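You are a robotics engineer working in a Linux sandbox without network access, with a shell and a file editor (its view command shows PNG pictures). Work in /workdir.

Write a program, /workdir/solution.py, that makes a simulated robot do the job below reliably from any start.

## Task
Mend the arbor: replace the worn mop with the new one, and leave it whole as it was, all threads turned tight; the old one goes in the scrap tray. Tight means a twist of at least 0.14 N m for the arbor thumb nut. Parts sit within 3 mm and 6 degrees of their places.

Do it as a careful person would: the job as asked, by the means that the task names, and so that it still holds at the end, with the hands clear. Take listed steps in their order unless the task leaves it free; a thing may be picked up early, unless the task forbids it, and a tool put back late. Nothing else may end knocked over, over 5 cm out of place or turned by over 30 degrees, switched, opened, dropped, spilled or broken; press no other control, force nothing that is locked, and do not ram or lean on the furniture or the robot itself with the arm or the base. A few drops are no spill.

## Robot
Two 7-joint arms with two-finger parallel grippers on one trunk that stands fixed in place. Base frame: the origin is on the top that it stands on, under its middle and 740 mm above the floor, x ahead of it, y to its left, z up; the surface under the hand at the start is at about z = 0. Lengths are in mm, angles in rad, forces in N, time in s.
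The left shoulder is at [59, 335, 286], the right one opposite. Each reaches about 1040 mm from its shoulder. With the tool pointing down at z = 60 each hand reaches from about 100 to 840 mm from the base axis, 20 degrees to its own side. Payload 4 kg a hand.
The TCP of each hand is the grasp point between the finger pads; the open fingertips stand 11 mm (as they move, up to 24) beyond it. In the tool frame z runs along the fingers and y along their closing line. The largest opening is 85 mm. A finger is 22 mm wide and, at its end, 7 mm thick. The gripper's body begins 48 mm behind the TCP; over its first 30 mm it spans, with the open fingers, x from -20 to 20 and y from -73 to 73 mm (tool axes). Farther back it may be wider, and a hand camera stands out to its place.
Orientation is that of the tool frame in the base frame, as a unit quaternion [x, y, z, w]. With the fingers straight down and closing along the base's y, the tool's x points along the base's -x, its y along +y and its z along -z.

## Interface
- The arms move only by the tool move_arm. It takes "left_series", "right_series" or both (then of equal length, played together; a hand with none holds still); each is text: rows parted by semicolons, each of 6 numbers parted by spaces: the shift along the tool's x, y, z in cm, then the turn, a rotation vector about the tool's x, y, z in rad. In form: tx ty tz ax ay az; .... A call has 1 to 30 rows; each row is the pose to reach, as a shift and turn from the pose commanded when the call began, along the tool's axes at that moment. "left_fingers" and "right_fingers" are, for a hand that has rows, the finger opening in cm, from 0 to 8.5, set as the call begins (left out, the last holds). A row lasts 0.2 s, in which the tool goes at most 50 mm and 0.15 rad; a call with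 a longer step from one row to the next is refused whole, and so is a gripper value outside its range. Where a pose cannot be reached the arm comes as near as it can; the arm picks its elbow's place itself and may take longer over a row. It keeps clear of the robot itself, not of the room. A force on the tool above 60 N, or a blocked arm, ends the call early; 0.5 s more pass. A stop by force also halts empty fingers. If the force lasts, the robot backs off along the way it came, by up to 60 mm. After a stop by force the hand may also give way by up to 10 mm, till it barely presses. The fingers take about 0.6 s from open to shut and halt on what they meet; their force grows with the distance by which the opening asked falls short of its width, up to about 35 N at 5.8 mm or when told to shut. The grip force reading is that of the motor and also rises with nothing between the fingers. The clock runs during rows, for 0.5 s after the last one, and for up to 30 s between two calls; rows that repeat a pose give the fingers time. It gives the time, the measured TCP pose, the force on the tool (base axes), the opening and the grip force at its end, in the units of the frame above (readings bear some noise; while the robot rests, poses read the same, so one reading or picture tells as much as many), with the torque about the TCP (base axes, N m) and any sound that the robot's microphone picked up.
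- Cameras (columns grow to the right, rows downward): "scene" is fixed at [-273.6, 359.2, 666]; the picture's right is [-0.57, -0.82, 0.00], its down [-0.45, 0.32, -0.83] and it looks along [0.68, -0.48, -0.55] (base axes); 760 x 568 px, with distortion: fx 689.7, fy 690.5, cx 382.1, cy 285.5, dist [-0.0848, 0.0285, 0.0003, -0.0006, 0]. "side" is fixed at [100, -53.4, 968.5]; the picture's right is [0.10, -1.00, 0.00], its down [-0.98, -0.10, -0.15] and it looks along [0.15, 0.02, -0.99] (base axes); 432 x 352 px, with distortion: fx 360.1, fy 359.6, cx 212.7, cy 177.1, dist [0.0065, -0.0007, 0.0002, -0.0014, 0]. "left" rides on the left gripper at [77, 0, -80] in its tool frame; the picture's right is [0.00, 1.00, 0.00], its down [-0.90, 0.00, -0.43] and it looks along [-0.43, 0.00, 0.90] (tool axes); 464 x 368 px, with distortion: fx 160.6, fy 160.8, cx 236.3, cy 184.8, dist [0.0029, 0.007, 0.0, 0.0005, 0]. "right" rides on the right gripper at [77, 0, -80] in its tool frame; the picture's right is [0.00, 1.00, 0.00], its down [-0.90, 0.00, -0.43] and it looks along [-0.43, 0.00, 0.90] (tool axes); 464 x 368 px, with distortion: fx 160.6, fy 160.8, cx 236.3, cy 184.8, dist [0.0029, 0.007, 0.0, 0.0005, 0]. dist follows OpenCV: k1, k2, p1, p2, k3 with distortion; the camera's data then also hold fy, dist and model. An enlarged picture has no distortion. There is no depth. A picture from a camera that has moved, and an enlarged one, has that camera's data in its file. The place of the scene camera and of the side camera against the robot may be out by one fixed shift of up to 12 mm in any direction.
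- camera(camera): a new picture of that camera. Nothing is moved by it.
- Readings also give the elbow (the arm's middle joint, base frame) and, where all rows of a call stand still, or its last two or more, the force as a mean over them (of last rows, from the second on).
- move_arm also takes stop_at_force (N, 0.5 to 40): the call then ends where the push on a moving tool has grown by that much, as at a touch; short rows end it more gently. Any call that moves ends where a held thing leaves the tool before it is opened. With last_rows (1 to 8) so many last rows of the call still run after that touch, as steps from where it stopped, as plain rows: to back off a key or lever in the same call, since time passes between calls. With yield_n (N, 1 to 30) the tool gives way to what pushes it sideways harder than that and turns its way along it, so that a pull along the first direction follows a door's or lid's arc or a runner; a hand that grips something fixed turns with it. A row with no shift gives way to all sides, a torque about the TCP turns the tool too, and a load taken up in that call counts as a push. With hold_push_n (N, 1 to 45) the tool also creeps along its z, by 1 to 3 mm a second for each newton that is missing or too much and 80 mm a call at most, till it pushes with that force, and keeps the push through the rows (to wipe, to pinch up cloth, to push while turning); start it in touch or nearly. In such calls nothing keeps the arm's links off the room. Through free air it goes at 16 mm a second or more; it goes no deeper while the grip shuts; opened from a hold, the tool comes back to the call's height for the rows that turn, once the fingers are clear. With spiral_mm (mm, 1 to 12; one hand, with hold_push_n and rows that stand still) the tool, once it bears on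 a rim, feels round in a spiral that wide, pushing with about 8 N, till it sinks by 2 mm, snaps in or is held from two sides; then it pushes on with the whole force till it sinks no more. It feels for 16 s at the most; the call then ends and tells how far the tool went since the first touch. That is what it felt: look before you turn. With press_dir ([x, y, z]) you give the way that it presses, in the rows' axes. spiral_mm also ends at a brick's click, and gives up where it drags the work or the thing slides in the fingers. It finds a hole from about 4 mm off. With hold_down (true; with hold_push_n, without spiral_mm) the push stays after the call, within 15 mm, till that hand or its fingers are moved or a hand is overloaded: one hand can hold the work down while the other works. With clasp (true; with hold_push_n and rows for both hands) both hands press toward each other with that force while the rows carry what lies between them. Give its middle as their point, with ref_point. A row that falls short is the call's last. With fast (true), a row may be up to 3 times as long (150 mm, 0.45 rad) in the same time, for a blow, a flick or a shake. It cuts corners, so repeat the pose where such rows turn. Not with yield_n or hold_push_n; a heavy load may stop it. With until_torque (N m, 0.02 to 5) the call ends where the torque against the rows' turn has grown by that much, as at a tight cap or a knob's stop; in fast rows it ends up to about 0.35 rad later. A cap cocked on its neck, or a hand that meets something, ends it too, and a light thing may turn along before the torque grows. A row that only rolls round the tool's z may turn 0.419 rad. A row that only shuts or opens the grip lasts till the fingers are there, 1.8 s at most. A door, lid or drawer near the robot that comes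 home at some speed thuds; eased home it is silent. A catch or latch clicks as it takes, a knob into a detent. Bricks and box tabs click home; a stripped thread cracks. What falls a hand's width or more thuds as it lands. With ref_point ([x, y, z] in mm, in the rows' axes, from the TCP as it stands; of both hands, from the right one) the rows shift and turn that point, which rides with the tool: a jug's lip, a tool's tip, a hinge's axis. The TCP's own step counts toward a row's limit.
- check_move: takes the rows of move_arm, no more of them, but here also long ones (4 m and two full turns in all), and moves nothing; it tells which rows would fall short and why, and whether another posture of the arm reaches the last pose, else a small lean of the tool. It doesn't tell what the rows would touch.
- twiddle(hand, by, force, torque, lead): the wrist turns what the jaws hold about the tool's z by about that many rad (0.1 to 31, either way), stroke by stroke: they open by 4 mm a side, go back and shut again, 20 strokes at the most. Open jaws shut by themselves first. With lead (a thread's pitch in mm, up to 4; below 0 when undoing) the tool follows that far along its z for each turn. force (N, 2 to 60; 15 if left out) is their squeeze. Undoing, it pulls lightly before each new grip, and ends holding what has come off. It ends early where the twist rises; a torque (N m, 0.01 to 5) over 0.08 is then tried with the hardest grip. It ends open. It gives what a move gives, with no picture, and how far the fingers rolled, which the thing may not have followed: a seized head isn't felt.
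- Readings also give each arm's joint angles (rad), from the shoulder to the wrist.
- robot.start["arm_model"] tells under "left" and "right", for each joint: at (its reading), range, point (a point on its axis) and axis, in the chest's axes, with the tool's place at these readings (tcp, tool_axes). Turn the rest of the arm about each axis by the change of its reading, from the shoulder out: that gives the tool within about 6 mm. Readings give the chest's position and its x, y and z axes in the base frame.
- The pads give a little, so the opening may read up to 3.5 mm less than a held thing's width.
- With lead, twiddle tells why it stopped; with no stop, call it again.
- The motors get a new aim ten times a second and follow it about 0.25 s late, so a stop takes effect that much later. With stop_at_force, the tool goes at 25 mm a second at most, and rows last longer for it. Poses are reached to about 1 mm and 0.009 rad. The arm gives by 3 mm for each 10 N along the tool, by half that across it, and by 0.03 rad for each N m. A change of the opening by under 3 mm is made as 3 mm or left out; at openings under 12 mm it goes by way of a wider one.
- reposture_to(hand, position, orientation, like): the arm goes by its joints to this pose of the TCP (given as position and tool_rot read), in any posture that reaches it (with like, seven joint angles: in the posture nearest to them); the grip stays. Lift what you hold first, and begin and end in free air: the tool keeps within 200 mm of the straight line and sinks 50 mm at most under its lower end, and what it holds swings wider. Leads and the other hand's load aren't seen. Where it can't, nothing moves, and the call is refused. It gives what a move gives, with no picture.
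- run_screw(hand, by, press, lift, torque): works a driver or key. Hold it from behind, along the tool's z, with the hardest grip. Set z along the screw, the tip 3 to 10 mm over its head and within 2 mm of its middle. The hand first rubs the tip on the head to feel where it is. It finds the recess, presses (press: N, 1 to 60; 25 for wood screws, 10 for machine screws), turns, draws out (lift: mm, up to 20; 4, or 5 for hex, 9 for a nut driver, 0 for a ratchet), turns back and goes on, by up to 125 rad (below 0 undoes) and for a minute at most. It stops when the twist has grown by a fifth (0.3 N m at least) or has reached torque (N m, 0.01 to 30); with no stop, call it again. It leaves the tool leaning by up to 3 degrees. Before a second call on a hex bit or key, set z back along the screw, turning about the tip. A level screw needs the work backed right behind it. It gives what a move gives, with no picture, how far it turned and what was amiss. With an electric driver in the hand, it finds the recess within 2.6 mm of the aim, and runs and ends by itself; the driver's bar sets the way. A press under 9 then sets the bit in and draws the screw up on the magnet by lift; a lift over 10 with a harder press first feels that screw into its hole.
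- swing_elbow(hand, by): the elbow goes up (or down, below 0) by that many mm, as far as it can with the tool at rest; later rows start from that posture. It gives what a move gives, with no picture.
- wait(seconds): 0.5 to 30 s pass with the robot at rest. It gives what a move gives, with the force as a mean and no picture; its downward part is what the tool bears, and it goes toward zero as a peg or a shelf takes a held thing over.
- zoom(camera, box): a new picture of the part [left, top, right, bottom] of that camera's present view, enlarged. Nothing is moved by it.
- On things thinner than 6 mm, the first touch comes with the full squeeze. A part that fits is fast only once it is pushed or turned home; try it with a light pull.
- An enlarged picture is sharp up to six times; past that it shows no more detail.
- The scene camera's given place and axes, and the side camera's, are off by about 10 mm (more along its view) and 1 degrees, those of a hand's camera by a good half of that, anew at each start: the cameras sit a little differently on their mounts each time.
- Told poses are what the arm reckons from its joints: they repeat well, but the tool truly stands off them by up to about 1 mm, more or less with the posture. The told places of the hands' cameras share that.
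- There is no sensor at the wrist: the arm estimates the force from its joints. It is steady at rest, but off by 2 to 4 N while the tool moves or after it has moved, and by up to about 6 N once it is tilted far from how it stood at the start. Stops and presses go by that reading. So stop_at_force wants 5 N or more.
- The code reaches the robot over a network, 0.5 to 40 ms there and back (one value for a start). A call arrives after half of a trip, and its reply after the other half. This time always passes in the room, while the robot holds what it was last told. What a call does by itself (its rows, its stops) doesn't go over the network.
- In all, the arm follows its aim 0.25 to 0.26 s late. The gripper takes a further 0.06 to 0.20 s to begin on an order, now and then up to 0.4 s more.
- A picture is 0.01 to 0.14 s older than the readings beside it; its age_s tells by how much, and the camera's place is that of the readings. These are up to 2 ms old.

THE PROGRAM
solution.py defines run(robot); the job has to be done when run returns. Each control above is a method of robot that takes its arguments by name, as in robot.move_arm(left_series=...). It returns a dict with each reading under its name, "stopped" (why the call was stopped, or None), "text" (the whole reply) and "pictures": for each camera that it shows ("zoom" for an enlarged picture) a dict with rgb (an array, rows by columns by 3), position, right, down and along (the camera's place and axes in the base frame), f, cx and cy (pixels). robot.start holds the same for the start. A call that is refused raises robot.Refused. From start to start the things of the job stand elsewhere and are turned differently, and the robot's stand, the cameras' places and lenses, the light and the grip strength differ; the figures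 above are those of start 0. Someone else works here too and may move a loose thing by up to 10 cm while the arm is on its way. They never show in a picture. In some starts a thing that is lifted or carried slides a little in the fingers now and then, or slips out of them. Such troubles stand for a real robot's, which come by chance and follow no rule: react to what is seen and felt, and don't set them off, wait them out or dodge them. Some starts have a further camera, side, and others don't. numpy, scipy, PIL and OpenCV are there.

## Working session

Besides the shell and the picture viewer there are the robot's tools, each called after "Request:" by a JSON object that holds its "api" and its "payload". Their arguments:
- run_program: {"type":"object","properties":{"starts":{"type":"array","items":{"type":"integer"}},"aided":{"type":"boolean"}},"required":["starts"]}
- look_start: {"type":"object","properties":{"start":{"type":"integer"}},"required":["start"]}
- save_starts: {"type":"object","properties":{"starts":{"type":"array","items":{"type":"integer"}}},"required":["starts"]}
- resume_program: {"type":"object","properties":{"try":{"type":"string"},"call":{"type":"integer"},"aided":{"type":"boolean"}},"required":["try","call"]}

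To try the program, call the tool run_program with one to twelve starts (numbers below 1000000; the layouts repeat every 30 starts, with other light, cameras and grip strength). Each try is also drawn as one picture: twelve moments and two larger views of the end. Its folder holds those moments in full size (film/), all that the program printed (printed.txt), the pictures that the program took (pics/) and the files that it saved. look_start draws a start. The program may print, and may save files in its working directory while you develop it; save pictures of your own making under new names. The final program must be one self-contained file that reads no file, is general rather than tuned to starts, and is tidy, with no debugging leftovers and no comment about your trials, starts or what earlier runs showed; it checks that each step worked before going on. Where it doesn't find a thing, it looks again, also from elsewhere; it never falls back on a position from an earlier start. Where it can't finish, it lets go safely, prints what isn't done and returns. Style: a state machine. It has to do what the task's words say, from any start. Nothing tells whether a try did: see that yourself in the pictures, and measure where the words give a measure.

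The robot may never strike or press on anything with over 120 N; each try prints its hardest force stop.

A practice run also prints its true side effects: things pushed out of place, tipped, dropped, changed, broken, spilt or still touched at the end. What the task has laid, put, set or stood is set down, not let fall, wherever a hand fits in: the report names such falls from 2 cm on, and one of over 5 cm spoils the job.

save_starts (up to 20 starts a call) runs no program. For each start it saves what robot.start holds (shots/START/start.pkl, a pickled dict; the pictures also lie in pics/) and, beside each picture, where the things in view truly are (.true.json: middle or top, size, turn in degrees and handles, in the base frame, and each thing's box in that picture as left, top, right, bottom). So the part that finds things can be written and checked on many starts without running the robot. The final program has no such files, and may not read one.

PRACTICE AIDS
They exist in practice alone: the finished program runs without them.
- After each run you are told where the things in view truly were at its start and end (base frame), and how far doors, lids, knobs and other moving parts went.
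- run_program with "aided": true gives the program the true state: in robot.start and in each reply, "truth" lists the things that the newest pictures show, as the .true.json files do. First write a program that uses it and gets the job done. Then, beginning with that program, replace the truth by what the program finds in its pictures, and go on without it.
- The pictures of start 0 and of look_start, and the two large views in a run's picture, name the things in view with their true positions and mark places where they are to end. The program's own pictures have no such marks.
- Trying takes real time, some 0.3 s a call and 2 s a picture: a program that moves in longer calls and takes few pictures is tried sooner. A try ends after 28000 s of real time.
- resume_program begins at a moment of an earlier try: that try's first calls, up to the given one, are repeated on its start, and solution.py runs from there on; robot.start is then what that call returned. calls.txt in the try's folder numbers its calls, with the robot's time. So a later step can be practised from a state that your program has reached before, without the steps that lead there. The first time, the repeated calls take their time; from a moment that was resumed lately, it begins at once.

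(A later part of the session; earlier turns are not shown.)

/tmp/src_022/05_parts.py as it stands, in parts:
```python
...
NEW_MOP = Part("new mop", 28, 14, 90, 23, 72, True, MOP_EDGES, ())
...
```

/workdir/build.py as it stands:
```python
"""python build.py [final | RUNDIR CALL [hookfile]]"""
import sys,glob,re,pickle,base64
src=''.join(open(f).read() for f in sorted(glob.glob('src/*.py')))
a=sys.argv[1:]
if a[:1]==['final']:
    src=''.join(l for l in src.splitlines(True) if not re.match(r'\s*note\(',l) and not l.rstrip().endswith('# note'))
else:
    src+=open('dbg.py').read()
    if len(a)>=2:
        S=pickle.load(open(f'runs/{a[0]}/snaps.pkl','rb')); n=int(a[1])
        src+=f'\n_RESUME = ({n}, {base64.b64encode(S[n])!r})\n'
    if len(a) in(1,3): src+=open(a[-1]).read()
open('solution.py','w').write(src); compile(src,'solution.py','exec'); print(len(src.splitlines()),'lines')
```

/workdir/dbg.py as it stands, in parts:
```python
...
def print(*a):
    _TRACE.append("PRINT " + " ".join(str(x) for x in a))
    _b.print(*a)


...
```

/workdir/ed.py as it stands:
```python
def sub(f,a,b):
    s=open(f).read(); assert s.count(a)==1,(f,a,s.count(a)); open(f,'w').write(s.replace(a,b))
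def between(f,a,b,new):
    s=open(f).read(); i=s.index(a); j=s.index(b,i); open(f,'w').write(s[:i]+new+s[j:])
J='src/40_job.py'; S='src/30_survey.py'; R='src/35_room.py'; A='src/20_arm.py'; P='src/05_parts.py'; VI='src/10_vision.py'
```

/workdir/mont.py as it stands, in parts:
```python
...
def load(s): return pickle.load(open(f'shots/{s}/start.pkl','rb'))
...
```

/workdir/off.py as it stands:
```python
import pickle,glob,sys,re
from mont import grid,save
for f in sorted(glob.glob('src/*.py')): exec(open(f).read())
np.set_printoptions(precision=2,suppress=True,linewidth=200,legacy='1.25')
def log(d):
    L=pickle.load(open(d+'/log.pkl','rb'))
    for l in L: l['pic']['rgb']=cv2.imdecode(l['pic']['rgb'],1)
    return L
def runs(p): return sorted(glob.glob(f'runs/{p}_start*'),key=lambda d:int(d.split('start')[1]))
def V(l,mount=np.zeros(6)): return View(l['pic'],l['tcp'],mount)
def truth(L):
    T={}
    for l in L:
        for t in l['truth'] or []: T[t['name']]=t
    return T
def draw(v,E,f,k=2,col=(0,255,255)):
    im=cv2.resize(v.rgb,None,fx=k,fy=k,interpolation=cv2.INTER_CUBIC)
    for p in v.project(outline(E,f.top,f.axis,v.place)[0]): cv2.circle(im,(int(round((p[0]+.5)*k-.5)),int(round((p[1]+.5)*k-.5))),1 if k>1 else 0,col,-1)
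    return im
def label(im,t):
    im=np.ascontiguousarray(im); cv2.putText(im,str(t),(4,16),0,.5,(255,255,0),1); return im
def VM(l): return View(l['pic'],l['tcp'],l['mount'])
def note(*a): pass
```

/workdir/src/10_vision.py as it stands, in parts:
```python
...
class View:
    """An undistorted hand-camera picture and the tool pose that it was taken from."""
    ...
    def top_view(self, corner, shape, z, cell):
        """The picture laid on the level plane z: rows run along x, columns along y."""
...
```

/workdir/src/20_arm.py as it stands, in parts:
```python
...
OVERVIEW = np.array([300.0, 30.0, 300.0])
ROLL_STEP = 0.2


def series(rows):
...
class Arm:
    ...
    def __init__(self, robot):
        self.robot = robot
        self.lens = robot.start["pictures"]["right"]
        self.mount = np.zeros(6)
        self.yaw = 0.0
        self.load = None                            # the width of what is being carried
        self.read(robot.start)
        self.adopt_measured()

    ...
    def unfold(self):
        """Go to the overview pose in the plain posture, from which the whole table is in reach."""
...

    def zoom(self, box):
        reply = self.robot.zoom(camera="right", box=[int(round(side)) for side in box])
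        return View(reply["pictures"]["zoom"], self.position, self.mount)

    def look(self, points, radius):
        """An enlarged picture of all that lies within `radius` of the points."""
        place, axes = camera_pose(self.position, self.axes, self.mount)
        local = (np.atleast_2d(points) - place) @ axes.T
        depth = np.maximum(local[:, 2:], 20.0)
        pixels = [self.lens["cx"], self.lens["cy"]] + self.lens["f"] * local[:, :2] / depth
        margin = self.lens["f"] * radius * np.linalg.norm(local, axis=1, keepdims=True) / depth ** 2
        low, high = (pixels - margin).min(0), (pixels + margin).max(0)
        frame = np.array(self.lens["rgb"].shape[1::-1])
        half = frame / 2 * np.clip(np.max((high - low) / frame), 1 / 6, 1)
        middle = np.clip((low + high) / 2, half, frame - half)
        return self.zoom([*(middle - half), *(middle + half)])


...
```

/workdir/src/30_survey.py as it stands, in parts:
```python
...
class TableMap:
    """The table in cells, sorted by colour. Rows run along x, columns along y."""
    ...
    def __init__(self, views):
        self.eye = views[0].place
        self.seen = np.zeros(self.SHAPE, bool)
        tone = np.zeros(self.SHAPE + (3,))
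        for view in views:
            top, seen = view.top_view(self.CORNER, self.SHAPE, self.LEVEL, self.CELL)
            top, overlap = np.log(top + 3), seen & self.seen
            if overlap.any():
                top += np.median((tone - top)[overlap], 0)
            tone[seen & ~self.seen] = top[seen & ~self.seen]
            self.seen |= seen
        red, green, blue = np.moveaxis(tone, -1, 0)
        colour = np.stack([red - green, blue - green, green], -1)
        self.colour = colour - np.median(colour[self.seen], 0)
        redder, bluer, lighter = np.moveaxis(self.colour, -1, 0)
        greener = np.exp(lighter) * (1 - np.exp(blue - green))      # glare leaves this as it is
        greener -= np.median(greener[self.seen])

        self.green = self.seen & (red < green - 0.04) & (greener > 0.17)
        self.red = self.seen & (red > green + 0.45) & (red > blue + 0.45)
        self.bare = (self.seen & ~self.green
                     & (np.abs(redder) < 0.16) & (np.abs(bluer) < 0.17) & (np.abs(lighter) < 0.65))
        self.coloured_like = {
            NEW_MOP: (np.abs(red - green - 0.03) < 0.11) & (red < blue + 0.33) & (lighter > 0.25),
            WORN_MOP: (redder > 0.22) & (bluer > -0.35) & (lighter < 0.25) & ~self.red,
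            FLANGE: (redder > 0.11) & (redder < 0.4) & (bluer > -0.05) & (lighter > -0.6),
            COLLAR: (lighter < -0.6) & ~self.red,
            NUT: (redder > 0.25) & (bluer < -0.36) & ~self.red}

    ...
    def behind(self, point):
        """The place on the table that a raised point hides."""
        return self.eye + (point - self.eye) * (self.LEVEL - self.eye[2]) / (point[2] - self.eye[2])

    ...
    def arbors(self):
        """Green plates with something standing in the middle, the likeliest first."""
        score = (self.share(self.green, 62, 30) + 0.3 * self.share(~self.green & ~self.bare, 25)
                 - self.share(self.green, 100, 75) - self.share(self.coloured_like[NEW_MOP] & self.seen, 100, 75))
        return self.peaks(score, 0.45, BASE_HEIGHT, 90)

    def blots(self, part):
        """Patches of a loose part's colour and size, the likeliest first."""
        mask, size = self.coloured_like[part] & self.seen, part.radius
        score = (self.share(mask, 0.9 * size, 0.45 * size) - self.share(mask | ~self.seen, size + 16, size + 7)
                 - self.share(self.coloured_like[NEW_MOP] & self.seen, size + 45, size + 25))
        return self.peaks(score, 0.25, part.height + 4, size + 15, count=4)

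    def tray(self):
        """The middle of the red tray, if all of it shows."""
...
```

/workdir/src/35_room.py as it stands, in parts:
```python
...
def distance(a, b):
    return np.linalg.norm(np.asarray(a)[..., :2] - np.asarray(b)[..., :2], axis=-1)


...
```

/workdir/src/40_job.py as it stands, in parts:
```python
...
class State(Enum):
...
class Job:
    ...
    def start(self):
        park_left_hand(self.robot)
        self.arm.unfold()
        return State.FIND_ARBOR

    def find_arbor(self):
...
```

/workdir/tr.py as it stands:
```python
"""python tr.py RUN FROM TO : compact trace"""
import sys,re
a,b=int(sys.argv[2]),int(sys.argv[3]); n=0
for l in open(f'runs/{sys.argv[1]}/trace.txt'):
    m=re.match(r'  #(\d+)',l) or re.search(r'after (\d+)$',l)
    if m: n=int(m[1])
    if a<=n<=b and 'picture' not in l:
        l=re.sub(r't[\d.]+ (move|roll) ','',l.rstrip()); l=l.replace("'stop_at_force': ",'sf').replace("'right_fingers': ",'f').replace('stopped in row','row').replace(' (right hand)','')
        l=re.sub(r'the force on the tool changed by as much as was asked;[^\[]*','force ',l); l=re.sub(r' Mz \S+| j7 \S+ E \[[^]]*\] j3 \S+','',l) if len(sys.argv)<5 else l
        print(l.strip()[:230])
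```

View /workdir/pics/log.png

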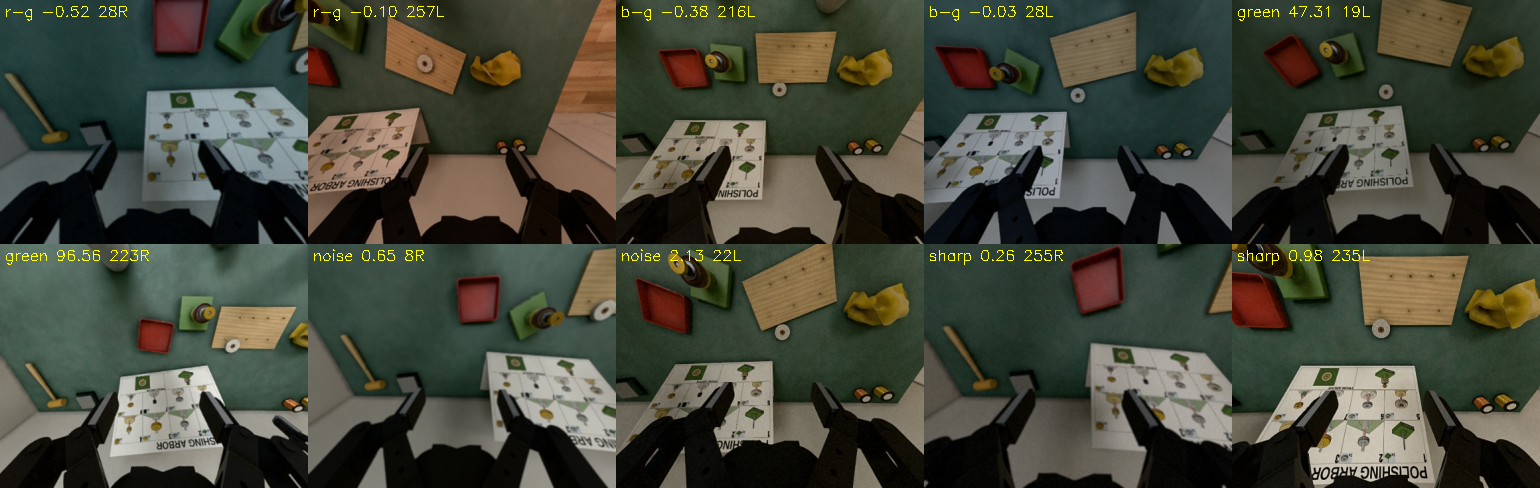

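```bash
cd /workdir; cat > /tmp/e.py <<'EOF'
import sys; sys.path.insert(0,'/workdir')
from ed import *
sub(A,'''ROLL_STEP = 0.2
''','''ROLL_STEP = 0.2
TABLE_TINT = np.array([0.78, 1.0, 0.87])            # its red, green and blue in neutral light
''')
sub(A,'''        self.mount = np.zeros(6)
        self.yaw''','''        self.mount = np.zeros(6)
        self.gains = np.ones(3)                     # for red, green and blue
        self.yaw''')
between(A,'    def zoom(self, box):','    def look(','''    def zoom(self, box):
        picture = self.robot.zoom(camera="right", box=[int(round(side)) for side in box])["pictures"]["zoom"]
        return View(dict(picture, rgb=picture["rgb"] * self.gains), self.position, self.mount)

    def balance_white(self):
        """Take the cast of light and camera out of later pictures, going by the bare table."""
        table = np.median(self.zoom(TableMap.TILES[0]).rgb, (0, 1)) + 1
        gains = TABLE_TINT * table[1] / table
        note("gains", table, gains)
        if np.abs(np.log(gains)).max() < 0.4:
            self.gains = gains

''')
sub(J,'''        self.arm.unfold()
        return State.FIND_ARBOR''','''        self.arm.unfold()
        self.arm.balance_white()
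        return State.FIND_ARBOR''')
sub(S,'(np.abs(red - green - 0.03) < 0.11) & (red < blue + 0.33)','(np.abs(red - green - 0.04) < 0.12) & (red < blue + 0.35)')
EOF
python /tmp/e.py && python build.py && cat > t27.py <<'EOF'
from off import *
for d in runs('029')+runs('028'):
    L=pickle.load(open(d+'/log.pkl','rb'))[:2]
    for l in L: l['pic']['rgb']=cv2.imdecode(l['pic']['rgb'],1)
    t=np.median(L[0]['pic']['rgb'],(0,1))+1; g=TABLE_TINT*t[1]/t
    for l in L: l['pic']['rgb']=l['pic']['rgb']*g
    vs=[VM(l) for l in L]; m=TableMap(vs); b=m.blots(NEW_MOP)
    top,seen=vs[1].top_view(m.CORNER,m.SHAPE,m.LEVEL,m.CELL); tone=np.log(top+3)
    i,j=np.mgrid[:m.SHAPE[0],:m.SHAPE[1]]; xy=m.CORNER+np.stack([i,j],-1)*2
    near=(distance(xy,m.behind(b[0]))<26)&(distance(xy,m.behind(b[0]))>13); w=np.median(tone[near],0)
    print(d[5:],g,'mop r-g %.2f r-b %.2f'%(w[0]-w[1],w[0]-w[2]),b[0].round(),m.arbors()[0].round(),m.tray().round())
EOF
python t27.py
```

```text
1513 lines
029_start104 [1.02 1.   0.94] mop r-g -0.02 r-b 0.08 [341. 181.  18.] [290. -40.  30.] [ 268. -192.   21.]
029_start105 [0.97 1.   1.  ] mop r-g -0.01 r-b 0.08 [351. 249.  18.] [171. -49.  30.] [ 310. -230.   21.]
029_start106 [1. 1. 1.] mop r-g 0.01 r-b 0.08 [259. 247.  18.] [220.  70.  30.] [270. -98.  21.]
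029_start109 [0.9  1.   1.11] mop r-g -0.04 r-b -0.00 [426. 169.  18.] [313.  30.  30.] [ 327. -157.   21.]
029_start110 [1.04 1.   0.92] mop r-g 0.02 r-b 0.12 [361. 212.  18.] [233.   3.  30.] [ 307. -183.   21.]
029_start112 [0.97 1.   0.99] mop r-g 0.00 r-b 0.09 [381. 237.  18.] [241.  19.  30.] [ 313. -148.   21.]
029_start113 [0.98 1.   0.96] mop r-g -0.00 r-b 0.10 [402. 210.  18.] [260.   2.  30.] [ 309. -186.   21.]
029_start115 [1.02 1.   0.96] mop r-g 0.02 r-b 0.12 [379. 216.  18.] [241.   2.  30.] [ 316. -148.   21.]
029_start117 [1.01 1.   0.97] mop r-g 0.00 r-b 0.08 [347. 147.  18.] [271. -83.  30.] [ 313. -251.   21.]
029_start118 [0.96 1.   1.01] mop r-g -0.01 r-b 0.06 [402. 204.  18.] [336.   9.  30.] [ 318. -163.   21.]
029_start120 [0.92 1.   1.15] mop r-g -0.00 r-b 0.04 [375. 183.  18.] [192.   7.  30.] [ 312. -173.   21.]
029_start127 [0.92 1.   1.04] mop r-g -0.03 r-b 0.04 [326. 194.  18.] [201.  21.  30.] [ 264. -175.   21.]
028_start7 [0.93 1.   1.08] mop r-g -0.02 r-b 0.04 [318. 188.  18.] [203.  19.  30.] [ 267. -169.   21.]
028_start10 [0.96 1.   1.05] mop r-g -0.02 r-b 0.04 [302. 202.  18.] [370. -19.  30.] [ 322. -188.   21.]
028_start13 [0.91 1.   1.05] mop r-g -0.05 r-b 0.02 [361. 114.  18.] [243. -70.  30.] [ 325. -213.   21.]
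028_start14 [0.97 1.   1.01] mop r-g -0.01 r-b 0.07 [339. 177.  18.] [290. -42.  30.] [ 269. -194.   21.]
028_start15 [0.96 1.   0.97] mop r-g -0.00 r-b 0.10 [349. 265.  18.] [162. -40.  30.] [ 301. -227.   21.]
028_start16 [0.99 1.   1.04] mop r-g 0.02 r-b 0.07 [257. 241.  18.] [218.  66.  30.] [ 266. -101.   21.]
028_start19 [0.92 1.   1.15] mop r-g -0.03 r-b -0.02 [416. 167.  18.] [298.  24.  30.] [ 315. -169.   21.]
028_start20 [0.94 1.   0.99] mop r-g -0.02 r-b 0.07 [371. 198.  18.] [245. -10.  30.] [ 319. -196.   21.]
```

```bash
cd /workdir; python - <<'EOF'
from ed import *
sub(A,'[0.78, 1.0, 0.87]','[0.81, 1.0, 0.86]')
sub(S,'(np.abs(red - green - 0.04) < 0.12) & (red < blue + 0.35)','(np.abs(red - green - 0.03) < 0.11) & (red < blue + 0.33)')
EOF
python build.py; grep -n TABLE_TINT solution.py
```

```text
1513 lines
363:TABLE_TINT = np.array([0.81, 1.0, 0.86])            # its red, green and blue in neutral light
510:        gains = TABLE_TINT * table[1] / table
```

Request:
{"api": "run_program", "payload": {"starts": [120,127,28,201,27,240,247,255,217,223,231,257]}}

```text
start 120: the program ran to its end; ended at 652 s after 368 calls; force stops 0; side effects: none; picture: runs/033_start120/film.png
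truly, at the start (base frame, mm): polishing arbor middle [203.0, 10.0, 70.0], turned -67.0 degrees; arbor flange middle [203.0, 10.0, 62.0], turned -67.0 degrees; felt wheel middle [203.0, 10.0, 72.0], turned -67.0 degrees; brass spacer middle [203.0, 10.0, 84.0], turned -67.0 degrees; new mop middle [380.0, 181.0, 13.0], turned 161.0 degrees; arbor flange middle [203.0, 10.0, 108.0], turned -67.0 degrees; arbor collar middle [203.0, 10.0, 120.0], turned -67.0 degrees; arbor thumb nut middle [203.0, 10.0, 136.0], turned -67.0 degrees; worn mop middle [203.0, 10.0, 97.0], turned -67.0 degrees; scrap top [319.0, -165.0, 4.0], turned -95.0 degrees; arbor leaflet middle [589.0, 73.0, 133.0], turned -82.0 degrees; mop peg board middle [283.0, 264.0, 10.0], turned -88.0 degrees; scrap tray middle [319.0, -165.0, 14.0], turned -95.0 degrees
truly, at the end (base frame, mm): polishing arbor middle [203.0, 10.0, 70.0], turned -67.0 degrees; arbor flange middle [204.0, 10.0, 62.0], turned -66.0 degrees; felt wheel middle [204.0, 10.0, 72.0], turned -66.0 degrees; brass spacer middle [204.0, 10.0, 84.0], turned -66.0 degrees; new mop middle [203.0, 11.0, 97.0], turned -152.0 degrees; arbor flange middle [203.0, 10.0, 108.0], turned -65.0 degrees; arbor collar middle [203.0, 11.0, 120.0], turned -13.0 degrees; arbor thumb nut middle [203.0, 10.0, 136.0], turned 49.0 degrees; worn mop middle [319.0, -165.0, 11.0], turned -108.0 degrees; scrap top [319.0, -165.0, 4.0], turned -95.0 degrees; duster middle [318.0, 550.0, 23.0], its own corners [[354.0, 573.0, 1.0], [297.0, 632.0, 1.0], [340.0, 638.0, 28.0], [269.0, 469.0, 1.0]], 18% lying open; scrap tray middle [319.0, -165.0, 14.0], turned -95.0 degrees; arbor leaflet middle [589.0, 73.0, 133.0], turned -82.0 degrees; mop peg board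 middle [283.0, 264.0, 10.0], turned -88.0 degrees
new mop: it leaned when it was gripped
The arbor is mended and the worn mop lies in the scrap tray.

start 127: the program ran to its end; ended at 621 s after 349 calls; force stops 0; side effects: none; picture: runs/033_start127/film.png
truly, at the start (base frame, mm): polishing arbor middle [208.0, 18.0, 70.0], turned -58.0 degrees; felt wheel middle [208.0, 18.0, 72.0], turned -58.0 degrees; new mop middle [330.0, 189.0, 13.0], turned 138.0 degrees; arbor flange middle [208.0, 18.0, 108.0], turned -58.0 degrees; arbor collar middle [208.0, 18.0, 120.0], turned -58.0 degrees; arbor thumb nut middle [208.0, 18.0, 136.0], turned -58.0 degrees; worn mop middle [208.0, 18.0, 97.0], turned -58.0 degrees; scrap top [270.0, -175.0, 4.0], turned -92.0 degrees; arbor leaflet middle [541.0, 129.0, 133.0], turned -96.0 degrees; scrap tray middle [270.0, -175.0, 14.0], turned -92.0 degrees; mop peg board middle [227.0, 282.0, 10.0], turned -87.0 degrees; stamping block middle [600.0, -470.0, 15.0], turned -82.0 degrees
truly, at the end (base frame, mm): polishing arbor middle [208.0, 18.0, 70.0], turned -58.0 degrees; felt wheel middle [208.0, 18.0, 72.0], turned -58.0 degrees; new mop middle [207.0, 18.0, 97.0], turned 177.0 degrees; arbor flange middle [208.0, 18.0, 108.0], turned -60.0 degrees; arbor collar middle [207.0, 18.0, 120.0], turned -60.0 degrees; arbor thumb nut middle [208.0, 18.0, 136.0], turned 57.0 degrees; worn mop middle [270.0, -175.0, 11.0], turned -104.0 degrees; scrap top [270.0, -175.0, 4.0], turned -92.0 degrees; duster middle [268.0, 550.0, 23.0], its own corners [[304.0, 573.0, 1.0], [247.0, 632.0, 1.0], [290.0, 638.0, 28.0], [219.0, 469.0, 1.0]], 18% lying open; arbor leaflet middle [541.0,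 129.0, 133.0], turned -96.0 degrees; scrap tray middle [270.0, -175.0, 14.0], turned -92.0 degrees; mop peg board middle [227.0, 282.0, 10.0], turned -87.0 degrees
new mop: it leaned when it was gripped
The arbor is mended and the worn mop lies in the scrap tray.

start 28: the program ran to its end; ended at 672 s after 406 calls; force stops 0; side effects: none; picture: runs/033_start28/film.png
truly, at the start (base frame, mm): polishing arbor middle [327.0, 9.0, 70.0], turned -116.0 degrees; felt wheel middle [327.0, 9.0, 72.0], turned -116.0 degrees; new mop middle [405.0, 210.0, 7.0], turned -122.0 degrees; arbor flange middle [327.0, 9.0, 108.0], turned -116.0 degrees; arbor collar middle [327.0, 9.0, 120.0], turned -116.0 degrees; arbor thumb nut middle [327.0, 9.0, 136.0], turned -116.0 degrees; worn mop middle [327.0, 9.0, 97.0], turned -116.0 degrees; scrap top [315.0, -169.0, 4.0], turned -90.0 degrees; arbor leaflet middle [577.0, -46.0, 133.0], turned -88.0 degrees; scrap tray middle [315.0, -169.0, 14.0], turned -90.0 degrees; mop peg board middle [270.0, 270.0, 10.0], turned -77.0 degrees; stamping block middle [650.0, -470.0, 15.0], turned -82.0 degrees
truly, at the end (base frame, mm): polishing arbor middle [327.0, 9.0, 70.0], turned -116.0 degrees; felt wheel middle [327.0, 9.0, 72.0], turned -116.0 degrees; new mop middle [327.0, 9.0, 97.0], turned -95.0 degrees; arbor flange middle [327.0, 10.0, 108.0], turned -116.0 degrees; arbor collar middle [328.0, 9.0, 120.0], turned -117.0 degrees; arbor thumb nut middle [327.0, 9.0, 136.0], turned 5.0 degrees; worn mop middle [315.0, -169.0, 11.0], turned -143.0 degrees; scrap top [315.0, -169.0, 4.0], turned -90.0 degrees; duster middle [318.0, 549.0, 23.0], its own corners [[354.0, 573.0, 1.0],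 [297.0, 632.0, 1.0], [340.0, 638.0, 28.0], [269.0, 469.0, 1.0]], 18% lying open; arbor leaflet middle [577.0, -46.0, 133.0], turned -88.0 degrees; scrap tray middle [315.0, -169.0, 14.0], turned -90.0 degrees; mop peg board middle [270.0, 270.0, 10.0], turned -77.0 degrees
thumb nut: it still turns
thumb nut: it still turns
thumb nut: it still turns
thumb nut: it still turns
The arbor is mended and the worn mop lies in the scrap tray.

start 201: the program ran to its end; ended at 629 s after 349 calls; force stops 0; side effects: none; picture: runs/033_start201/film.png
truly, at the start (base frame, mm): polishing arbor middle [346.0, 73.0, 70.0], turned -143.0 degrees; felt wheel middle [346.0, 73.0, 72.0], turned -143.0 degrees; new mop middle [416.0, 265.0, 7.0], turned -173.0 degrees; arbor flange middle [346.0, 73.0, 108.0], turned -143.0 degrees; arbor collar middle [346.0, 73.0, 120.0], turned -143.0 degrees; arbor thumb nut middle [346.0, 73.0, 136.0], turned -143.0 degrees; worn mop middle [346.0, 73.0, 97.0], turned -143.0 degrees; scrap top [312.0, -137.0, 4.0], turned -101.0 degrees; scrap tray middle [312.0, -137.0, 14.0], turned -101.0 degrees; mop peg board middle [279.0, 339.0, 10.0], turned -93.0 degrees; duster middle [318.0, 600.0, 23.0], its own corners [[354.0, 623.0, 1.0], [297.0, 682.0, 1.0], [340.0, 688.0, 28.0], [269.0, 519.0, 1.0]], 18% lying open; arbor leaflet middle [623.0, 75.0, 133.0], turned -90.0 degrees
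truly, at the end (base frame, mm): polishing arbor middle [346.0, 73.0, 70.0], turned -143.0 degrees; felt wheel middle [346.0, 73.0, 72.0], turned -143.0 degrees; new mop middle [346.0, 73.0, 97.0], turned -143.0 degrees; arbor flange middle [347.0, 73.0, 108.0], turned -142.0 degrees; arbor collar middle [346.0, 73.0, 120.0], turned -129.0 degrees; arbor thumb nut middle [346.0, 73.0, 136.0], turned -30.0 degrees; worn mop middle [313.0, -137.0, 11.0], turned -172.0 degrees; scrap top [312.0, -137.0, 4.0], turned -101.0 degrees; duster middle [318.0, 600.0, 23.0], its own corners [[354.0, 623.0, 1.0], [297.0, 682.0, 1.0], [340.0, 688.0, 28.0], [269.0, 519.0, 1.0]], 18% lying open; scrap tray middle [312.0, -137.0, 14.0], turned -101.0 degrees; arbor leaflet middle [623.0, 75.0, 133.0], turned -90.0 degrees; mop peg board middle [279.0, 339.0, 10.0], turned -93.0 degrees
thumb nut: it still turns
The arbor is mended and the worn mop lies in the scrap tray.

start 27: the program ran to its end; ended at 609 s after 341 calls; force stops 0; side effects: none; picture: runs/033_start27/film.png
truly, at the start (base frame, mm): polishing arbor middle [269.0, -83.0, 70.0], turned -49.0 degrees; felt wheel middle [269.0, -83.0, 72.0], turned -49.0 degrees; new mop middle [347.0, 141.0, 17.0], turned 42.0 degrees; arbor flange middle [269.0, -83.0, 108.0], turned -49.0 degrees; arbor collar middle [269.0, -83.0, 120.0], turned -49.0 degrees; arbor thumb nut middle [269.0, -83.0, 136.0], turned -49.0 degrees; worn mop middle [269.0, -83.0, 97.0], turned -49.0 degrees; scrap top [313.0, -259.0, 4.0], turned -88.0 degrees; scrap tray middle [313.0, -259.0, 14.0], turned -88.0 degrees; arbor leaflet middle [600.0, -69.0, 133.0], turned -90.0 degrees; stamping block middle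 [650.0, -570.0, 15.0], turned -82.0 degrees; mop peg board middle [271.0, 181.0, 10.0], turned -88.0 degrees
truly, at the end (base frame, mm): polishing arbor middle [269.0, -83.0, 70.0], turned -49.0 degrees; felt wheel middle [269.0, -83.0, 72.0], turned -49.0 degrees; new mop middle [269.0, -83.0, 97.0], turned 67.0 degrees; arbor flange middle [269.0, -83.0, 108.0], turned -49.0 degrees; arbor collar middle [269.0, -83.0, 120.0], turned -45.0 degrees; arbor thumb nut middle [269.0, -83.0, 136.0], turned 67.0 degrees; worn mop middle [314.0, -260.0, 11.0], turned -83.0 degrees; scrap top [313.0, -259.0, 4.0], turned -88.0 degrees; mop peg board middle [271.0, 181.0, 10.0], turned -88.0 degrees; duster middle [318.0, 449.0, 23.0], its own corners [[354.0, 473.0, 1.0], [297.0, 532.0, 1.0], [340.0, 538.0, 28.0], [269.0, 369.0, 1.0]], 18% lying open; arbor leaflet middle [600.0, -69.0, 133.0], turned -90.0 degrees; scrap tray middle [313.0, -259.0, 14.0], turned -88.0 degrees
The arbor is mended and the worn mop lies in the scrap tray.

start 240: the program ran to its end; ended at 628 s after 351 calls; force stops 0; side effects: none; picture: runs/033_start240/film.png
truly, at the start (base frame, mm): polishing arbor middle [203.0, 10.0, 70.0], turned -67.0 degrees; felt wheel middle [203.0, 10.0, 72.0], turned -67.0 degrees; new mop middle [380.0, 181.0, 13.0], turned 161.0 degrees; arbor flange middle [203.0, 10.0, 108.0], turned -67.0 degrees; arbor collar middle [203.0, 10.0, 120.0], turned -67.0 degrees; arbor thumb nut middle [203.0, 10.0, 136.0], turned -67.0 degrees; worn mop middle [203.0, 10.0, 97.0], turned -67.0 degrees; scrap top [319.0, -165.0, 4.0], turned -95.0 degrees; scrap tray middle [319.0, -165.0, 14.0], turned -95.0 degrees; arbor leaflet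 middle [589.0, 73.0, 133.0], turned -82.0 degrees; mop peg board middle [283.0, 264.0, 10.0], turned -88.0 degrees
truly, at the end (base frame, mm): polishing arbor middle [203.0, 10.0, 70.0], turned -67.0 degrees; felt wheel middle [203.0, 10.0, 72.0], turned -67.0 degrees; new mop middle [203.0, 10.0, 97.0], turned -151.0 degrees; arbor flange middle [203.0, 10.0, 108.0], turned -65.0 degrees; arbor collar middle [203.0, 10.0, 120.0], turned -72.0 degrees; arbor thumb nut middle [203.0, 10.0, 136.0], turned -6.0 degrees; worn mop middle [319.0, -165.0, 11.0], turned -108.0 degrees; scrap top [319.0, -165.0, 4.0], turned -95.0 degrees; duster middle [318.0, 550.0, 23.0], its own corners [[354.0, 573.0, 1.0], [297.0, 632.0, 1.0], [340.0, 638.0, 28.0], [269.0, 469.0, 1.0]], 18% lying open; scrap tray middle [319.0, -165.0, 14.0], turned -95.0 degrees; arbor leaflet middle [589.0, 73.0, 133.0], turned -82.0 degrees; mop peg board middle [283.0, 264.0, 10.0], turned -88.0 degrees
The arbor is mended and the worn mop lies in the scrap tray.

start 247: the program ran to its end; ended at 666 s after 380 calls; force stops 0; side effects: none; picture: runs/033_start247/film.png
truly, at the start (base frame, mm): polishing arbor middle [208.0, 18.0, 70.0], turned -58.0 degrees; felt wheel middle [208.0, 18.0, 72.0], turned -58.0 degrees; new mop middle [330.0, 189.0, 13.0], turned 138.0 degrees; arbor flange middle [208.0, 18.0, 108.0], turned -58.0 degrees; arbor collar middle [208.0, 18.0, 120.0], turned -58.0 degrees; arbor thumb nut middle [208.0, 18.0, 136.0], turned -58.0 degrees; worn mop middle [208.0, 18.0, 97.0], turned -58.0 degrees; scrap top [270.0, -175.0, 4.0], turned -92.0 degrees; arbor leaflet middle [541.0, 129.0, 133.0], turned -96.0 degrees; scrap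 tray middle [270.0, -175.0, 14.0], turned -92.0 degrees; mop peg board middle [227.0, 282.0, 10.0], turned -87.0 degrees
truly, at the end (base frame, mm): polishing arbor middle [208.0, 18.0, 70.0], turned -58.0 degrees; felt wheel middle [208.0, 18.0, 72.0], turned -58.0 degrees; new mop middle [208.0, 18.0, 97.0], turned 177.0 degrees; arbor flange middle [208.0, 18.0, 108.0], turned -62.0 degrees; arbor collar middle [208.0, 17.0, 120.0], turned -60.0 degrees; arbor thumb nut middle [208.0, 18.0, 136.0], turned 56.0 degrees; worn mop middle [270.0, -175.0, 11.0], turned -101.0 degrees; scrap top [270.0, -175.0, 4.0], turned -92.0 degrees; duster middle [268.0, 550.0, 23.0], its own corners [[304.0, 573.0, 1.0], [247.0, 632.0, 1.0], [290.0, 638.0, 28.0], [219.0, 469.0, 1.0]], 18% lying open; arbor leaflet middle [541.0, 129.0, 133.0], turned -96.0 degrees; scrap tray middle [270.0, -175.0, 14.0], turned -92.0 degrees; mop peg board middle [227.0, 282.0, 10.0], turned -87.0 degrees
new mop: it leaned when it was gripped
new mop: it does not show in the fingers
The arbor is mended and the worn mop lies in the scrap tray.

start 255: the program ran to its end; ended at 614 s after 341 calls; force stops 0; side effects: none; picture: runs/033_start255/film.png
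truly, at the start (base frame, mm): polishing arbor middle [178.0, -46.0, 70.0], turned -74.0 degrees; felt wheel middle [178.0, -46.0, 72.0], turned -74.0 degrees; new mop middle [361.0, 248.0, 17.0], turned 87.0 degrees; arbor flange middle [178.0, -46.0, 108.0], turned -74.0 degrees; arbor collar middle [178.0, -46.0, 120.0], turned -74.0 degrees; arbor thumb nut middle [178.0, -46.0, 136.0], turned -74.0 degrees; worn mop middle [178.0, -46.0, 97.0], turned -74.0 degrees; scrap top [313.0, -236.0, 4.0], turned -75.0 degrees; scrap tray middle [313.0, -236.0, 14.0], turned -75.0 degrees; arbor leaflet middle [594.0, -44.0, 133.0], turned -94.0 degrees; mop peg board middle [292.0, 239.0, 10.0], turned -84.0 degrees; stamping block middle [650.0, -520.0, 15.0], turned -82.0 degrees
truly, at the end (base frame, mm): polishing arbor middle [178.0, -46.0, 70.0], turned -74.0 degrees; felt wheel middle [178.0, -46.0, 72.0], turned -74.0 degrees; new mop middle [178.0, -46.0, 97.0], turned 130.0 degrees; arbor flange middle [178.0, -46.0, 108.0], turned -74.0 degrees; arbor collar middle [178.0, -46.0, 120.0], turned -71.0 degrees; arbor thumb nut middle [178.0, -46.0, 136.0], turned 27.0 degrees; worn mop middle [314.0, -237.0, 11.0], turned -121.0 degrees; scrap top [313.0, -236.0, 4.0], turned -75.0 degrees; duster middle [318.0, 500.0, 23.0], its own corners [[354.0, 523.0, 1.0], [297.0, 582.0, 1.0], [340.0, 588.0, 28.0], [269.0, 419.0, 1.0]], 18% lying open; mop peg board middle [292.0, 239.0, 10.0], turned -84.0 degrees; arbor leaflet middle [594.0, -44.0, 133.0], turned -94.0 degrees; scrap tray middle [313.0, -236.0, 14.0], turned -75.0 degrees
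The arbor is mended and the worn mop lies in the scrap tray.

start 217: the program ran to its end; ended at 703 s after 413 calls; force stops 0; side effects: none; picture: runs/033_start217/film.png
truly, at the start (base frame, mm): polishing arbor middle [208.0, 18.0, 70.0], turned -58.0 degrees; felt wheel middle [208.0, 18.0, 72.0], turned -58.0 degrees; new mop middle [330.0, 189.0, 13.0], turned 138.0 degrees; arbor flange middle [208.0, 18.0, 108.0], turned -58.0 degrees; arbor collar middle [208.0, 18.0, 120.0], turned -58.0 degrees; arbor thumb nut middle [208.0, 18.0, 136.0], turned -58.0 degrees; worn mop middle [208.0, 18.0, 97.0], turned -58.0 degrees; scrap top [270.0, -175.0, 4.0], turned -92.0 degrees; arbor leaflet middle [541.0, 129.0, 133.0], turned -96.0 degrees; scrap tray middle [270.0, -175.0, 14.0], turned -92.0 degrees; mop peg board middle [227.0, 282.0, 10.0], turned -87.0 degrees
truly, at the end (base frame, mm): polishing arbor middle [208.0, 18.0, 70.0], turned -58.0 degrees; felt wheel middle [208.0, 18.0, 72.0], turned -58.0 degrees; new mop middle [207.0, 18.0, 97.0], turned 178.0 degrees; arbor flange middle [209.0, 18.0, 108.0], turned -59.0 degrees; arbor collar middle [208.0, 18.0, 120.0], turned -59.0 degrees; arbor thumb nut middle [208.0, 18.0, 136.0], turned 73.0 degrees; worn mop middle [270.0, -175.0, 11.0], turned -101.0 degrees; scrap top [270.0, -175.0, 4.0], turned -92.0 degrees; duster middle [268.0, 550.0, 23.0], its own corners [[304.0, 573.0, 1.0], [247.0, 632.0, 1.0], [290.0, 638.0, 28.0], [219.0, 469.0, 1.0]], 18% lying open; arbor leaflet middle [541.0, 129.0, 133.0], turned -96.0 degrees; scrap tray middle [270.0, -175.0, 14.0], turned -92.0 degrees; mop peg board middle [227.0, 282.0, 10.0], turned -87.0 degrees
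new mop: it leaned when it was gripped
thumb nut: not where it was
thumb nut: it still turns
thumb nut: it still turns
The arbor is mended and the worn mop lies in the scrap tray.

start 223: the program ran to its end; ended at 589 s after 337 calls; force stops 0; side effects: none; picture: runs/033_start223/film.png
truly, at the start (base frame, mm): polishing arbor middle [233.0, -59.0, 70.0], turned -91.0 degrees; arbor flange middle [233.0, -59.0, 62.0], turned -91.0 degrees; felt wheel middle [233.0, -59.0, 72.0], turned -91.0 degrees; brass spacer middle [233.0, -59.0, 84.0], turned -91.0 degrees; new mop middle [353.0, 116.0, 17.0], turned 50.0 degrees; arbor flange middle [233.0, -59.0, 108.0], turned -91.0 degrees; arbor collar middle [233.0, -59.0, 120.0], turned -91.0 degrees; arbor thumb nut middle [233.0, -59.0, 136.0], turned -91.0 degrees; worn mop middle [233.0, -59.0, 97.0], turned -91.0 degrees; scrap top [315.0, -206.0, 4.0], turned -98.0 degrees; mop peg board middle [289.0, 173.0, 10.0], turned -91.0 degrees; arbor leaflet middle [575.0, -155.0, 133.0], turned -82.0 degrees; scrap tray middle [315.0, -206.0, 14.0], turned -98.0 degrees
truly, at the end (base frame, mm): polishing arbor middle [233.0, -59.0, 70.0], turned -91.0 degrees; arbor flange middle [233.0, -59.0, 62.0], turned -91.0 degrees; felt wheel middle [233.0, -59.0, 72.0], turned -91.0 degrees; brass spacer middle [233.0, -59.0, 84.0], turned -91.0 degrees; new mop middle [233.0, -59.0, 97.0], turned 83.0 degrees; arbor flange middle [233.0, -59.0, 108.0], turned -91.0 degrees; arbor collar middle [233.0, -59.0, 120.0], turned -89.0 degrees; arbor thumb nut middle [233.0, -59.0, 136.0], turned 18.0 degrees; worn mop middle [316.0, -206.0, 11.0], turned -124.0 degrees; scrap top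 [315.0, -206.0, 4.0], turned -98.0 degrees; mop peg board middle [289.0, 173.0, 10.0], turned -91.0 degrees; duster middle [318.0, 449.0, 23.0], its own corners [[354.0, 473.0, 1.0], [297.0, 532.0, 1.0], [340.0, 538.0, 28.0], [269.0, 369.0, 1.0]], 18% lying open; scrap tray middle [315.0, -206.0, 14.0], turned -98.0 degrees; arbor leaflet middle [575.0, -155.0, 133.0], turned -82.0 degrees
The arbor is mended and the worn mop lies in the scrap tray.

start 231: the program ran to its end; ended at 597 s after 334 calls; force stops 0; side effects: none; picture: runs/033_start231/film.png
truly, at the start (base frame, mm): polishing arbor middle [347.0, 73.0, 70.0], turned -143.0 degrees; felt wheel middle [347.0, 73.0, 72.0], turned -143.0 degrees; new mop middle [416.0, 265.0, 7.0], turned -173.0 degrees; arbor flange middle [347.0, 73.0, 108.0], turned -143.0 degrees; arbor collar middle [347.0, 73.0, 120.0], turned -143.0 degrees; arbor thumb nut middle [347.0, 73.0, 136.0], turned -143.0 degrees; worn mop middle [347.0, 73.0, 97.0], turned -143.0 degrees; scrap top [312.0, -137.0, 4.0], turned -101.0 degrees; arbor leaflet middle [623.0, 75.0, 133.0], turned -90.0 degrees; scrap tray middle [312.0, -137.0, 14.0], turned -101.0 degrees; mop peg board middle [279.0, 339.0, 10.0], turned -93.0 degrees; duster middle [318.0, 599.0, 23.0], its own corners [[354.0, 623.0, 1.0], [297.0, 682.0, 1.0], [340.0, 688.0, 28.0], [269.0, 519.0, 1.0]], 18% lying open
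truly, at the end (base frame, mm): polishing arbor middle [347.0, 73.0, 70.0], turned -143.0 degrees; felt wheel middle [347.0, 73.0, 72.0], turned -143.0 degrees; new mop middle [346.0, 73.0, 97.0], turned -143.0 degrees; arbor flange middle [347.0, 73.0, 108.0], turned -142.0 degrees; arbor collar middle [347.0, 73.0, 120.0], turned -142.0 degrees; arbor thumb nut middle [347.0, 73.0, 136.0], turned -23.0 degrees; worn mop middle [313.0, -137.0, 11.0], turned -170.0 degrees; scrap top [312.0, -137.0, 4.0], turned -101.0 degrees; duster middle [318.0, 599.0, 23.0], its own corners [[354.0, 623.0, 1.0], [297.0, 682.0, 1.0], [340.0, 688.0, 28.0], [269.0, 519.0, 1.0]], 18% lying open; scrap tray middle [312.0, -137.0, 14.0], turned -101.0 degrees; arbor leaflet middle [623.0, 75.0, 133.0], turned -90.0 degrees; mop peg board middle [279.0, 339.0, 10.0], turned -93.0 degrees
The arbor is mended and the worn mop lies in the scrap tray.

start 257: the program ran to its end; ended at 604 s after 340 calls; force stops 0; side effects: none; picture: runs/033_start257/film.png
truly, at the start (base frame, mm): polishing arbor middle [192.0, 78.0, 70.0], turned -123.0 degrees; felt wheel middle [192.0, 78.0, 72.0], turned -123.0 degrees; new mop middle [298.0, 331.0, 17.0], turned -114.0 degrees; arbor flange middle [192.0, 78.0, 108.0], turned -123.0 degrees; arbor collar middle [192.0, 78.0, 120.0], turned -123.0 degrees; arbor thumb nut middle [192.0, 78.0, 136.0], turned -123.0 degrees; worn mop middle [192.0, 78.0, 97.0], turned -123.0 degrees; scrap top [315.0, -89.0, 4.0], turned -96.0 degrees; scrap tray middle [315.0, -89.0, 14.0], turned -96.0 degrees; arbor leaflet middle [591.0, 77.0, 133.0], turned -84.0 degrees; duster middle [318.0, 600.0, 23.0], its own corners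 [[354.0, 623.0, 1.0], [297.0, 682.0, 1.0], [340.0, 688.0, 28.0], [269.0, 519.0, 1.0]], 18% lying open; mop peg board middle [290.0, 328.0, 10.0], turned -111.0 degrees
truly, at the end (base frame, mm): polishing arbor middle [192.0, 78.0, 70.0], turned -123.0 degrees; felt wheel middle [192.0, 79.0, 72.0], turned -123.0 degrees; new mop middle [192.0, 78.0, 97.0], turned -62.0 degrees; arbor flange middle [192.0, 79.0, 108.0], turned -179.0 degrees; arbor collar middle [193.0, 79.0, 120.0], turned -121.0 degrees; arbor thumb nut middle [192.0, 78.0, 136.0], turned -4.0 degrees; worn mop middle [316.0, -88.0, 11.0], turned -167.0 degrees; scrap top [315.0, -89.0, 4.0], turned -96.0 degrees; duster middle [318.0, 600.0, 23.0], its own corners [[354.0, 623.0, 1.0], [297.0, 682.0, 1.0], [340.0, 688.0, 28.0], [269.0, 519.0, 1.0]], 18% lying open; scrap tray middle [315.0, -89.0, 14.0], turned -96.0 degrees; arbor leaflet middle [591.0, 77.0, 133.0], turned -84.0 degrees; mop peg board middle [290.0, 328.0, 10.0], turned -111.0 degrees
flange: it slipped out
The arbor is mended and the worn mop lies in the scrap tray.
```

```bash
cd /workdir; grep -h "NOTE twist" runs/033_start28/trace.txt | tr '\n' ' '; echo; for d in runs/033_start* runs/029_start*; do echo -n "${d:5} "; grep -h "NOTE twist" $d/trace.txt | awk '{printf "%s ",$3}'; echo; done; n=$(grep -m1 "STATE TIGHTEN" runs/033_start28/trace.txt | awk '{print $NF}'); python tr.py 033_start28 $((n-8)) $((n+28)) full | sed -E 's/ j7 .* j3 \S+//; s/ lean \S+//' | cut -c1-200
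```

```text
    NOTE twist 0.01 1.85     NOTE twist 0.55 0.00     NOTE twist 0.13 0.00     NOTE twist 0.46 0.00     NOTE twist 0.14 0.00     NOTE twist 0.55 0.00     NOTE twist 0.21 0.00     NOTE twist 0.58 0.00     NOTE twist 0.05 0.00     NOTE twist 0.22 0.00     NOTE twist 0.22 0.00 
033_start120 0.04 0.01 0.55 0.57 
033_start127 0.24 0.49 
033_start201 0.57 0.18 0.47 0.41 
033_start217 0.50 0.21 0.50 0.21 0.21 0.51 0.53 
033_start223 0.40 0.53 
033_start231 0.32 0.41 
033_start240 0.42 0.33 
033_start247 0.20 0.23 0.58 
033_start255 0.04 0.23 0.51 
033_start257 0.55 0.22 
033_start27 0.10 0.24 0.35 
033_start28 0.01 0.55 0.13 0.46 0.14 0.55 0.21 0.58 0.05 0.22 0.22 
029_start104 0.03 0.21 0.50 0.59 
029_start105 0.24 0.23 
029_start106 0.03 0.49 0.40 
029_start109 0.61 0.48 
029_start110 0.70 0.56 
029_start112 0.16 0.15 0.24 0.30 
029_start113 0.00 0.02 0.23 0.55 
029_start115 0.26 0.56 
029_start117 0.65 0.49 
029_start118 0.21 0.28 0.25 
029_start120 
029_start127 
#310 {'until_torque': 0.22} [327.2, 9.7, 156.0] yaw 67.6 F [-3.4, 2.3, -1.0] Mz -0.06 gap 30.0 35.2
#311 t554.1 grip {f4.4} [327.4, 9.8, 157.1] yaw 67.6 F [-1.3, 0.5, -1.8] Mz -0.04 gap 44.0 0.0
#312  [327.6, 9.5, 156.8] yaw 27.1 F [-0.8, -0.3, 0.4] Mz 0.08 gap 44.0 0.1
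#313  [327.4, 9.3, 155.8] yaw 26.9 F [-0.6, 0.6, 0.0] Mz 0.15 gap 44.0 0.0
#314 t563.0 grip {f0.0} [327.3, 9.5, 155.9] yaw 26.9 F [-1.1, 1.6, 0.0] Mz 0.11 gap 29.5 35.1
#315 {'until_torque': 0.22} [327.2, 9.3, 155.4] yaw 128.6 F [-2.8, 1.0, -0.4] Mz 0.1 gap 29.2 34.9 STOP row 24: the torque grew by the amount asked; the commanded pose is now the measur
#316  [327.2, 9.4, 155.4] yaw 126.4 F [-2.4, 0.3, -1.3] Mz 0.7 gap 29.2 35.1
#317 t571.1 grip {f4.4} [328.0, 8.5, 155.2] yaw 125.4 F [-0.8, 0.1, -0.4] Mz 0.15 gap 44.5 0.0
#318  [328.0, 8.6, 155.2] yaw 125.4 F [-0.8, 0.2, -0.3] Mz 0.15 gap 44.5 0.0
NOTE twist 0.55 0.00
STATE TIGHTEN thumb nut after 318
#319 t572.8 grip {f4.4} [328.0, 8.6, 155.2] yaw 125.4 F [-0.7, 0.0, -0.4] Mz 0.15 gap 44.5 0.1
#320  [327.3, 9.0, 155.5] yaw 27.1 F [-0.4, 2.2, -2.2] Mz 0.04 gap 44.5 0.1
#321  [327.3, 9.2, 154.2] yaw 27.0 F [-0.3, 1.6, -0.3] Mz 0.04 gap 44.5 0.0
#322 t580.0 grip {f0.0} [327.2, 9.5, 154.3] yaw 27.1 F [-1.4, 3.8, -0.2] Mz 0.11 gap 30.0 34.5
#323 {'until_torque': 0.22} [327.5, 9.6, 153.7] yaw 24.2 F [-1.5, 3.9, -1.2] Mz -0.28 gap 29.2 34.8 STOP row 2: the torque grew by the amount asked; the commanded pose is now the meas
#324  [327.0, 9.5, 153.4] yaw 21.5 F [-0.1, 1.9, -1.1] Mz 0.2 gap 29.2 34.9
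#325 t584.6 grip {f4.4} [327.1, 9.6, 153.9] yaw 21.5 F [-0.5, 0.6, -0.9] Mz 0.08 gap 44.0 0.0
#326  [327.3, 9.5, 154.1] yaw 21.5 F [-0.6, 0.6, -0.8] Mz 0.07 gap 44.0 0.1
NOTE twist 0.13 0.00
PRINT thumb nut: it still turns
STATE SCREW_DOWN thumb nut after 326
#327 t586.3 grip {f4.4} [327.3, 9.5, 154.1] yaw 21.5 F [-0.5, 0.5, -1.0] Mz 0.08 gap 44.0 0.1
#328  [327.3, 9.5, 154.1] yaw 21.5 F [-0.7, 0.5, -0.8] Mz 0.08 gap 44.0 0.2
#329  [327.3, 9.5, 154.1] yaw 21.5 F [-0.6, 0.4, -0.9] Mz 0.08 gap 44.0 0.1
#330 t589.8 grip {f0.0} [327.3, 9.3, 154.1] yaw 21.1 F [-2.2, 0.2, -0.1] Mz 0.15 gap 29.2 33.9
#331 {'until_torque': 0.22} [327.3, 9.3, 153.7] yaw 10.3 F [-1.7, 0.2, -1.9] Mz -0.02 gap 29.2 34.0 STOP row 2: the torque grew by the amount asked; the commanded pose is now the meas
#332  [327.3, 9.3, 153.7] yaw 8.1 F [-0.8, -0.4, -2.6] Mz 0.53 gap 29.2 34.4
#333 t593.2 grip {f4.4} [327.4, 9.3, 153.7] yaw 7.2 F [-2.5, -0.1, -1.1] Mz 0.06 gap 44.0 0.0
#334  [327.4, 9.3, 153.7] yaw 7.2 F [-2.4, -0.1, -1.3] Mz 0.07 gap 44.0 0.0
NOTE twist 0.46 0.00
STATE TIGHTEN thumb nut after 334
#335 t594.9 grip {f4.4} [327.3, 9.3, 153.7] yaw 7.2 F [-2.5, -0.1, -1.3] Mz 0.07 gap 44.0 0.0
#336  [327.3, 9.4, 153.9] yaw 27.8 F [-2.9, 0.2, -0.9] Mz 0.15 gap 44.0 0.0
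#337  [327.3, 9.5, 153.9] yaw 27.7 F [-2.8, 0.0, -0.8] Mz 0.14 gap 44.0 0.0
#338 t597.9 grip {f0.0} [327.2, 9.8, 155.2] yaw 27.2 F [-2.3, 0.9, 1.4] Mz 0.14 gap 30.0 35.0
#339 {'until_torque': 0.22} [327.5, 9.9, 155.0] yaw 25.5 F [-1.2, 1.4, -2.3] Mz -0.2 gap 30.0 35.0 STOP row 2: the torque grew by the amount asked; the commanded pose is now the measu
#340  [327.2, 9.8, 155.0] yaw 22.8 F [-1.5, 1.1, -0.5] Mz 0.26 gap 29.5 34.1
#341 t601.0 grip {f4.4} [327.2, 9.8, 155.0] yaw 22.3 F [-0.9, 0.9, -1.4] Mz 0.12 gap 43.5 0.0
#342  [327.2, 9.8, 155.0] yaw 22.3 F [-0.8, 0.9, -1.3] Mz 0.12 gap 43.5 0.0
NOTE twist 0.14 0.00
PRINT thumb nut: it still turns
STATE SCREW_DOWN thumb nut after 342
#343 t602.7 grip {f4.4} [327.2, 9.8, 155.0] yaw 22.3 F [-1.1, 1.0, -1.2] Mz 0.12 gap 43.5 0.0
#344  [327.2, 9.8, 155.0] yaw 22.3 F [-1.2, 0.8, -1.2] Mz 0.12 gap 43.5 0.0
#345  [327.2, 9.8, 155.0] yaw 22.3 F [-0.9, 1.1, -1.3] Mz 0.11 gap 43.5 0.2
#346 t606.2 grip {f0.0} [327.2, 9.8, 155.0] yaw 22.3 F [-1.0, 0.9, -1.1] Mz 0.11 gap 29.5 34.7
```

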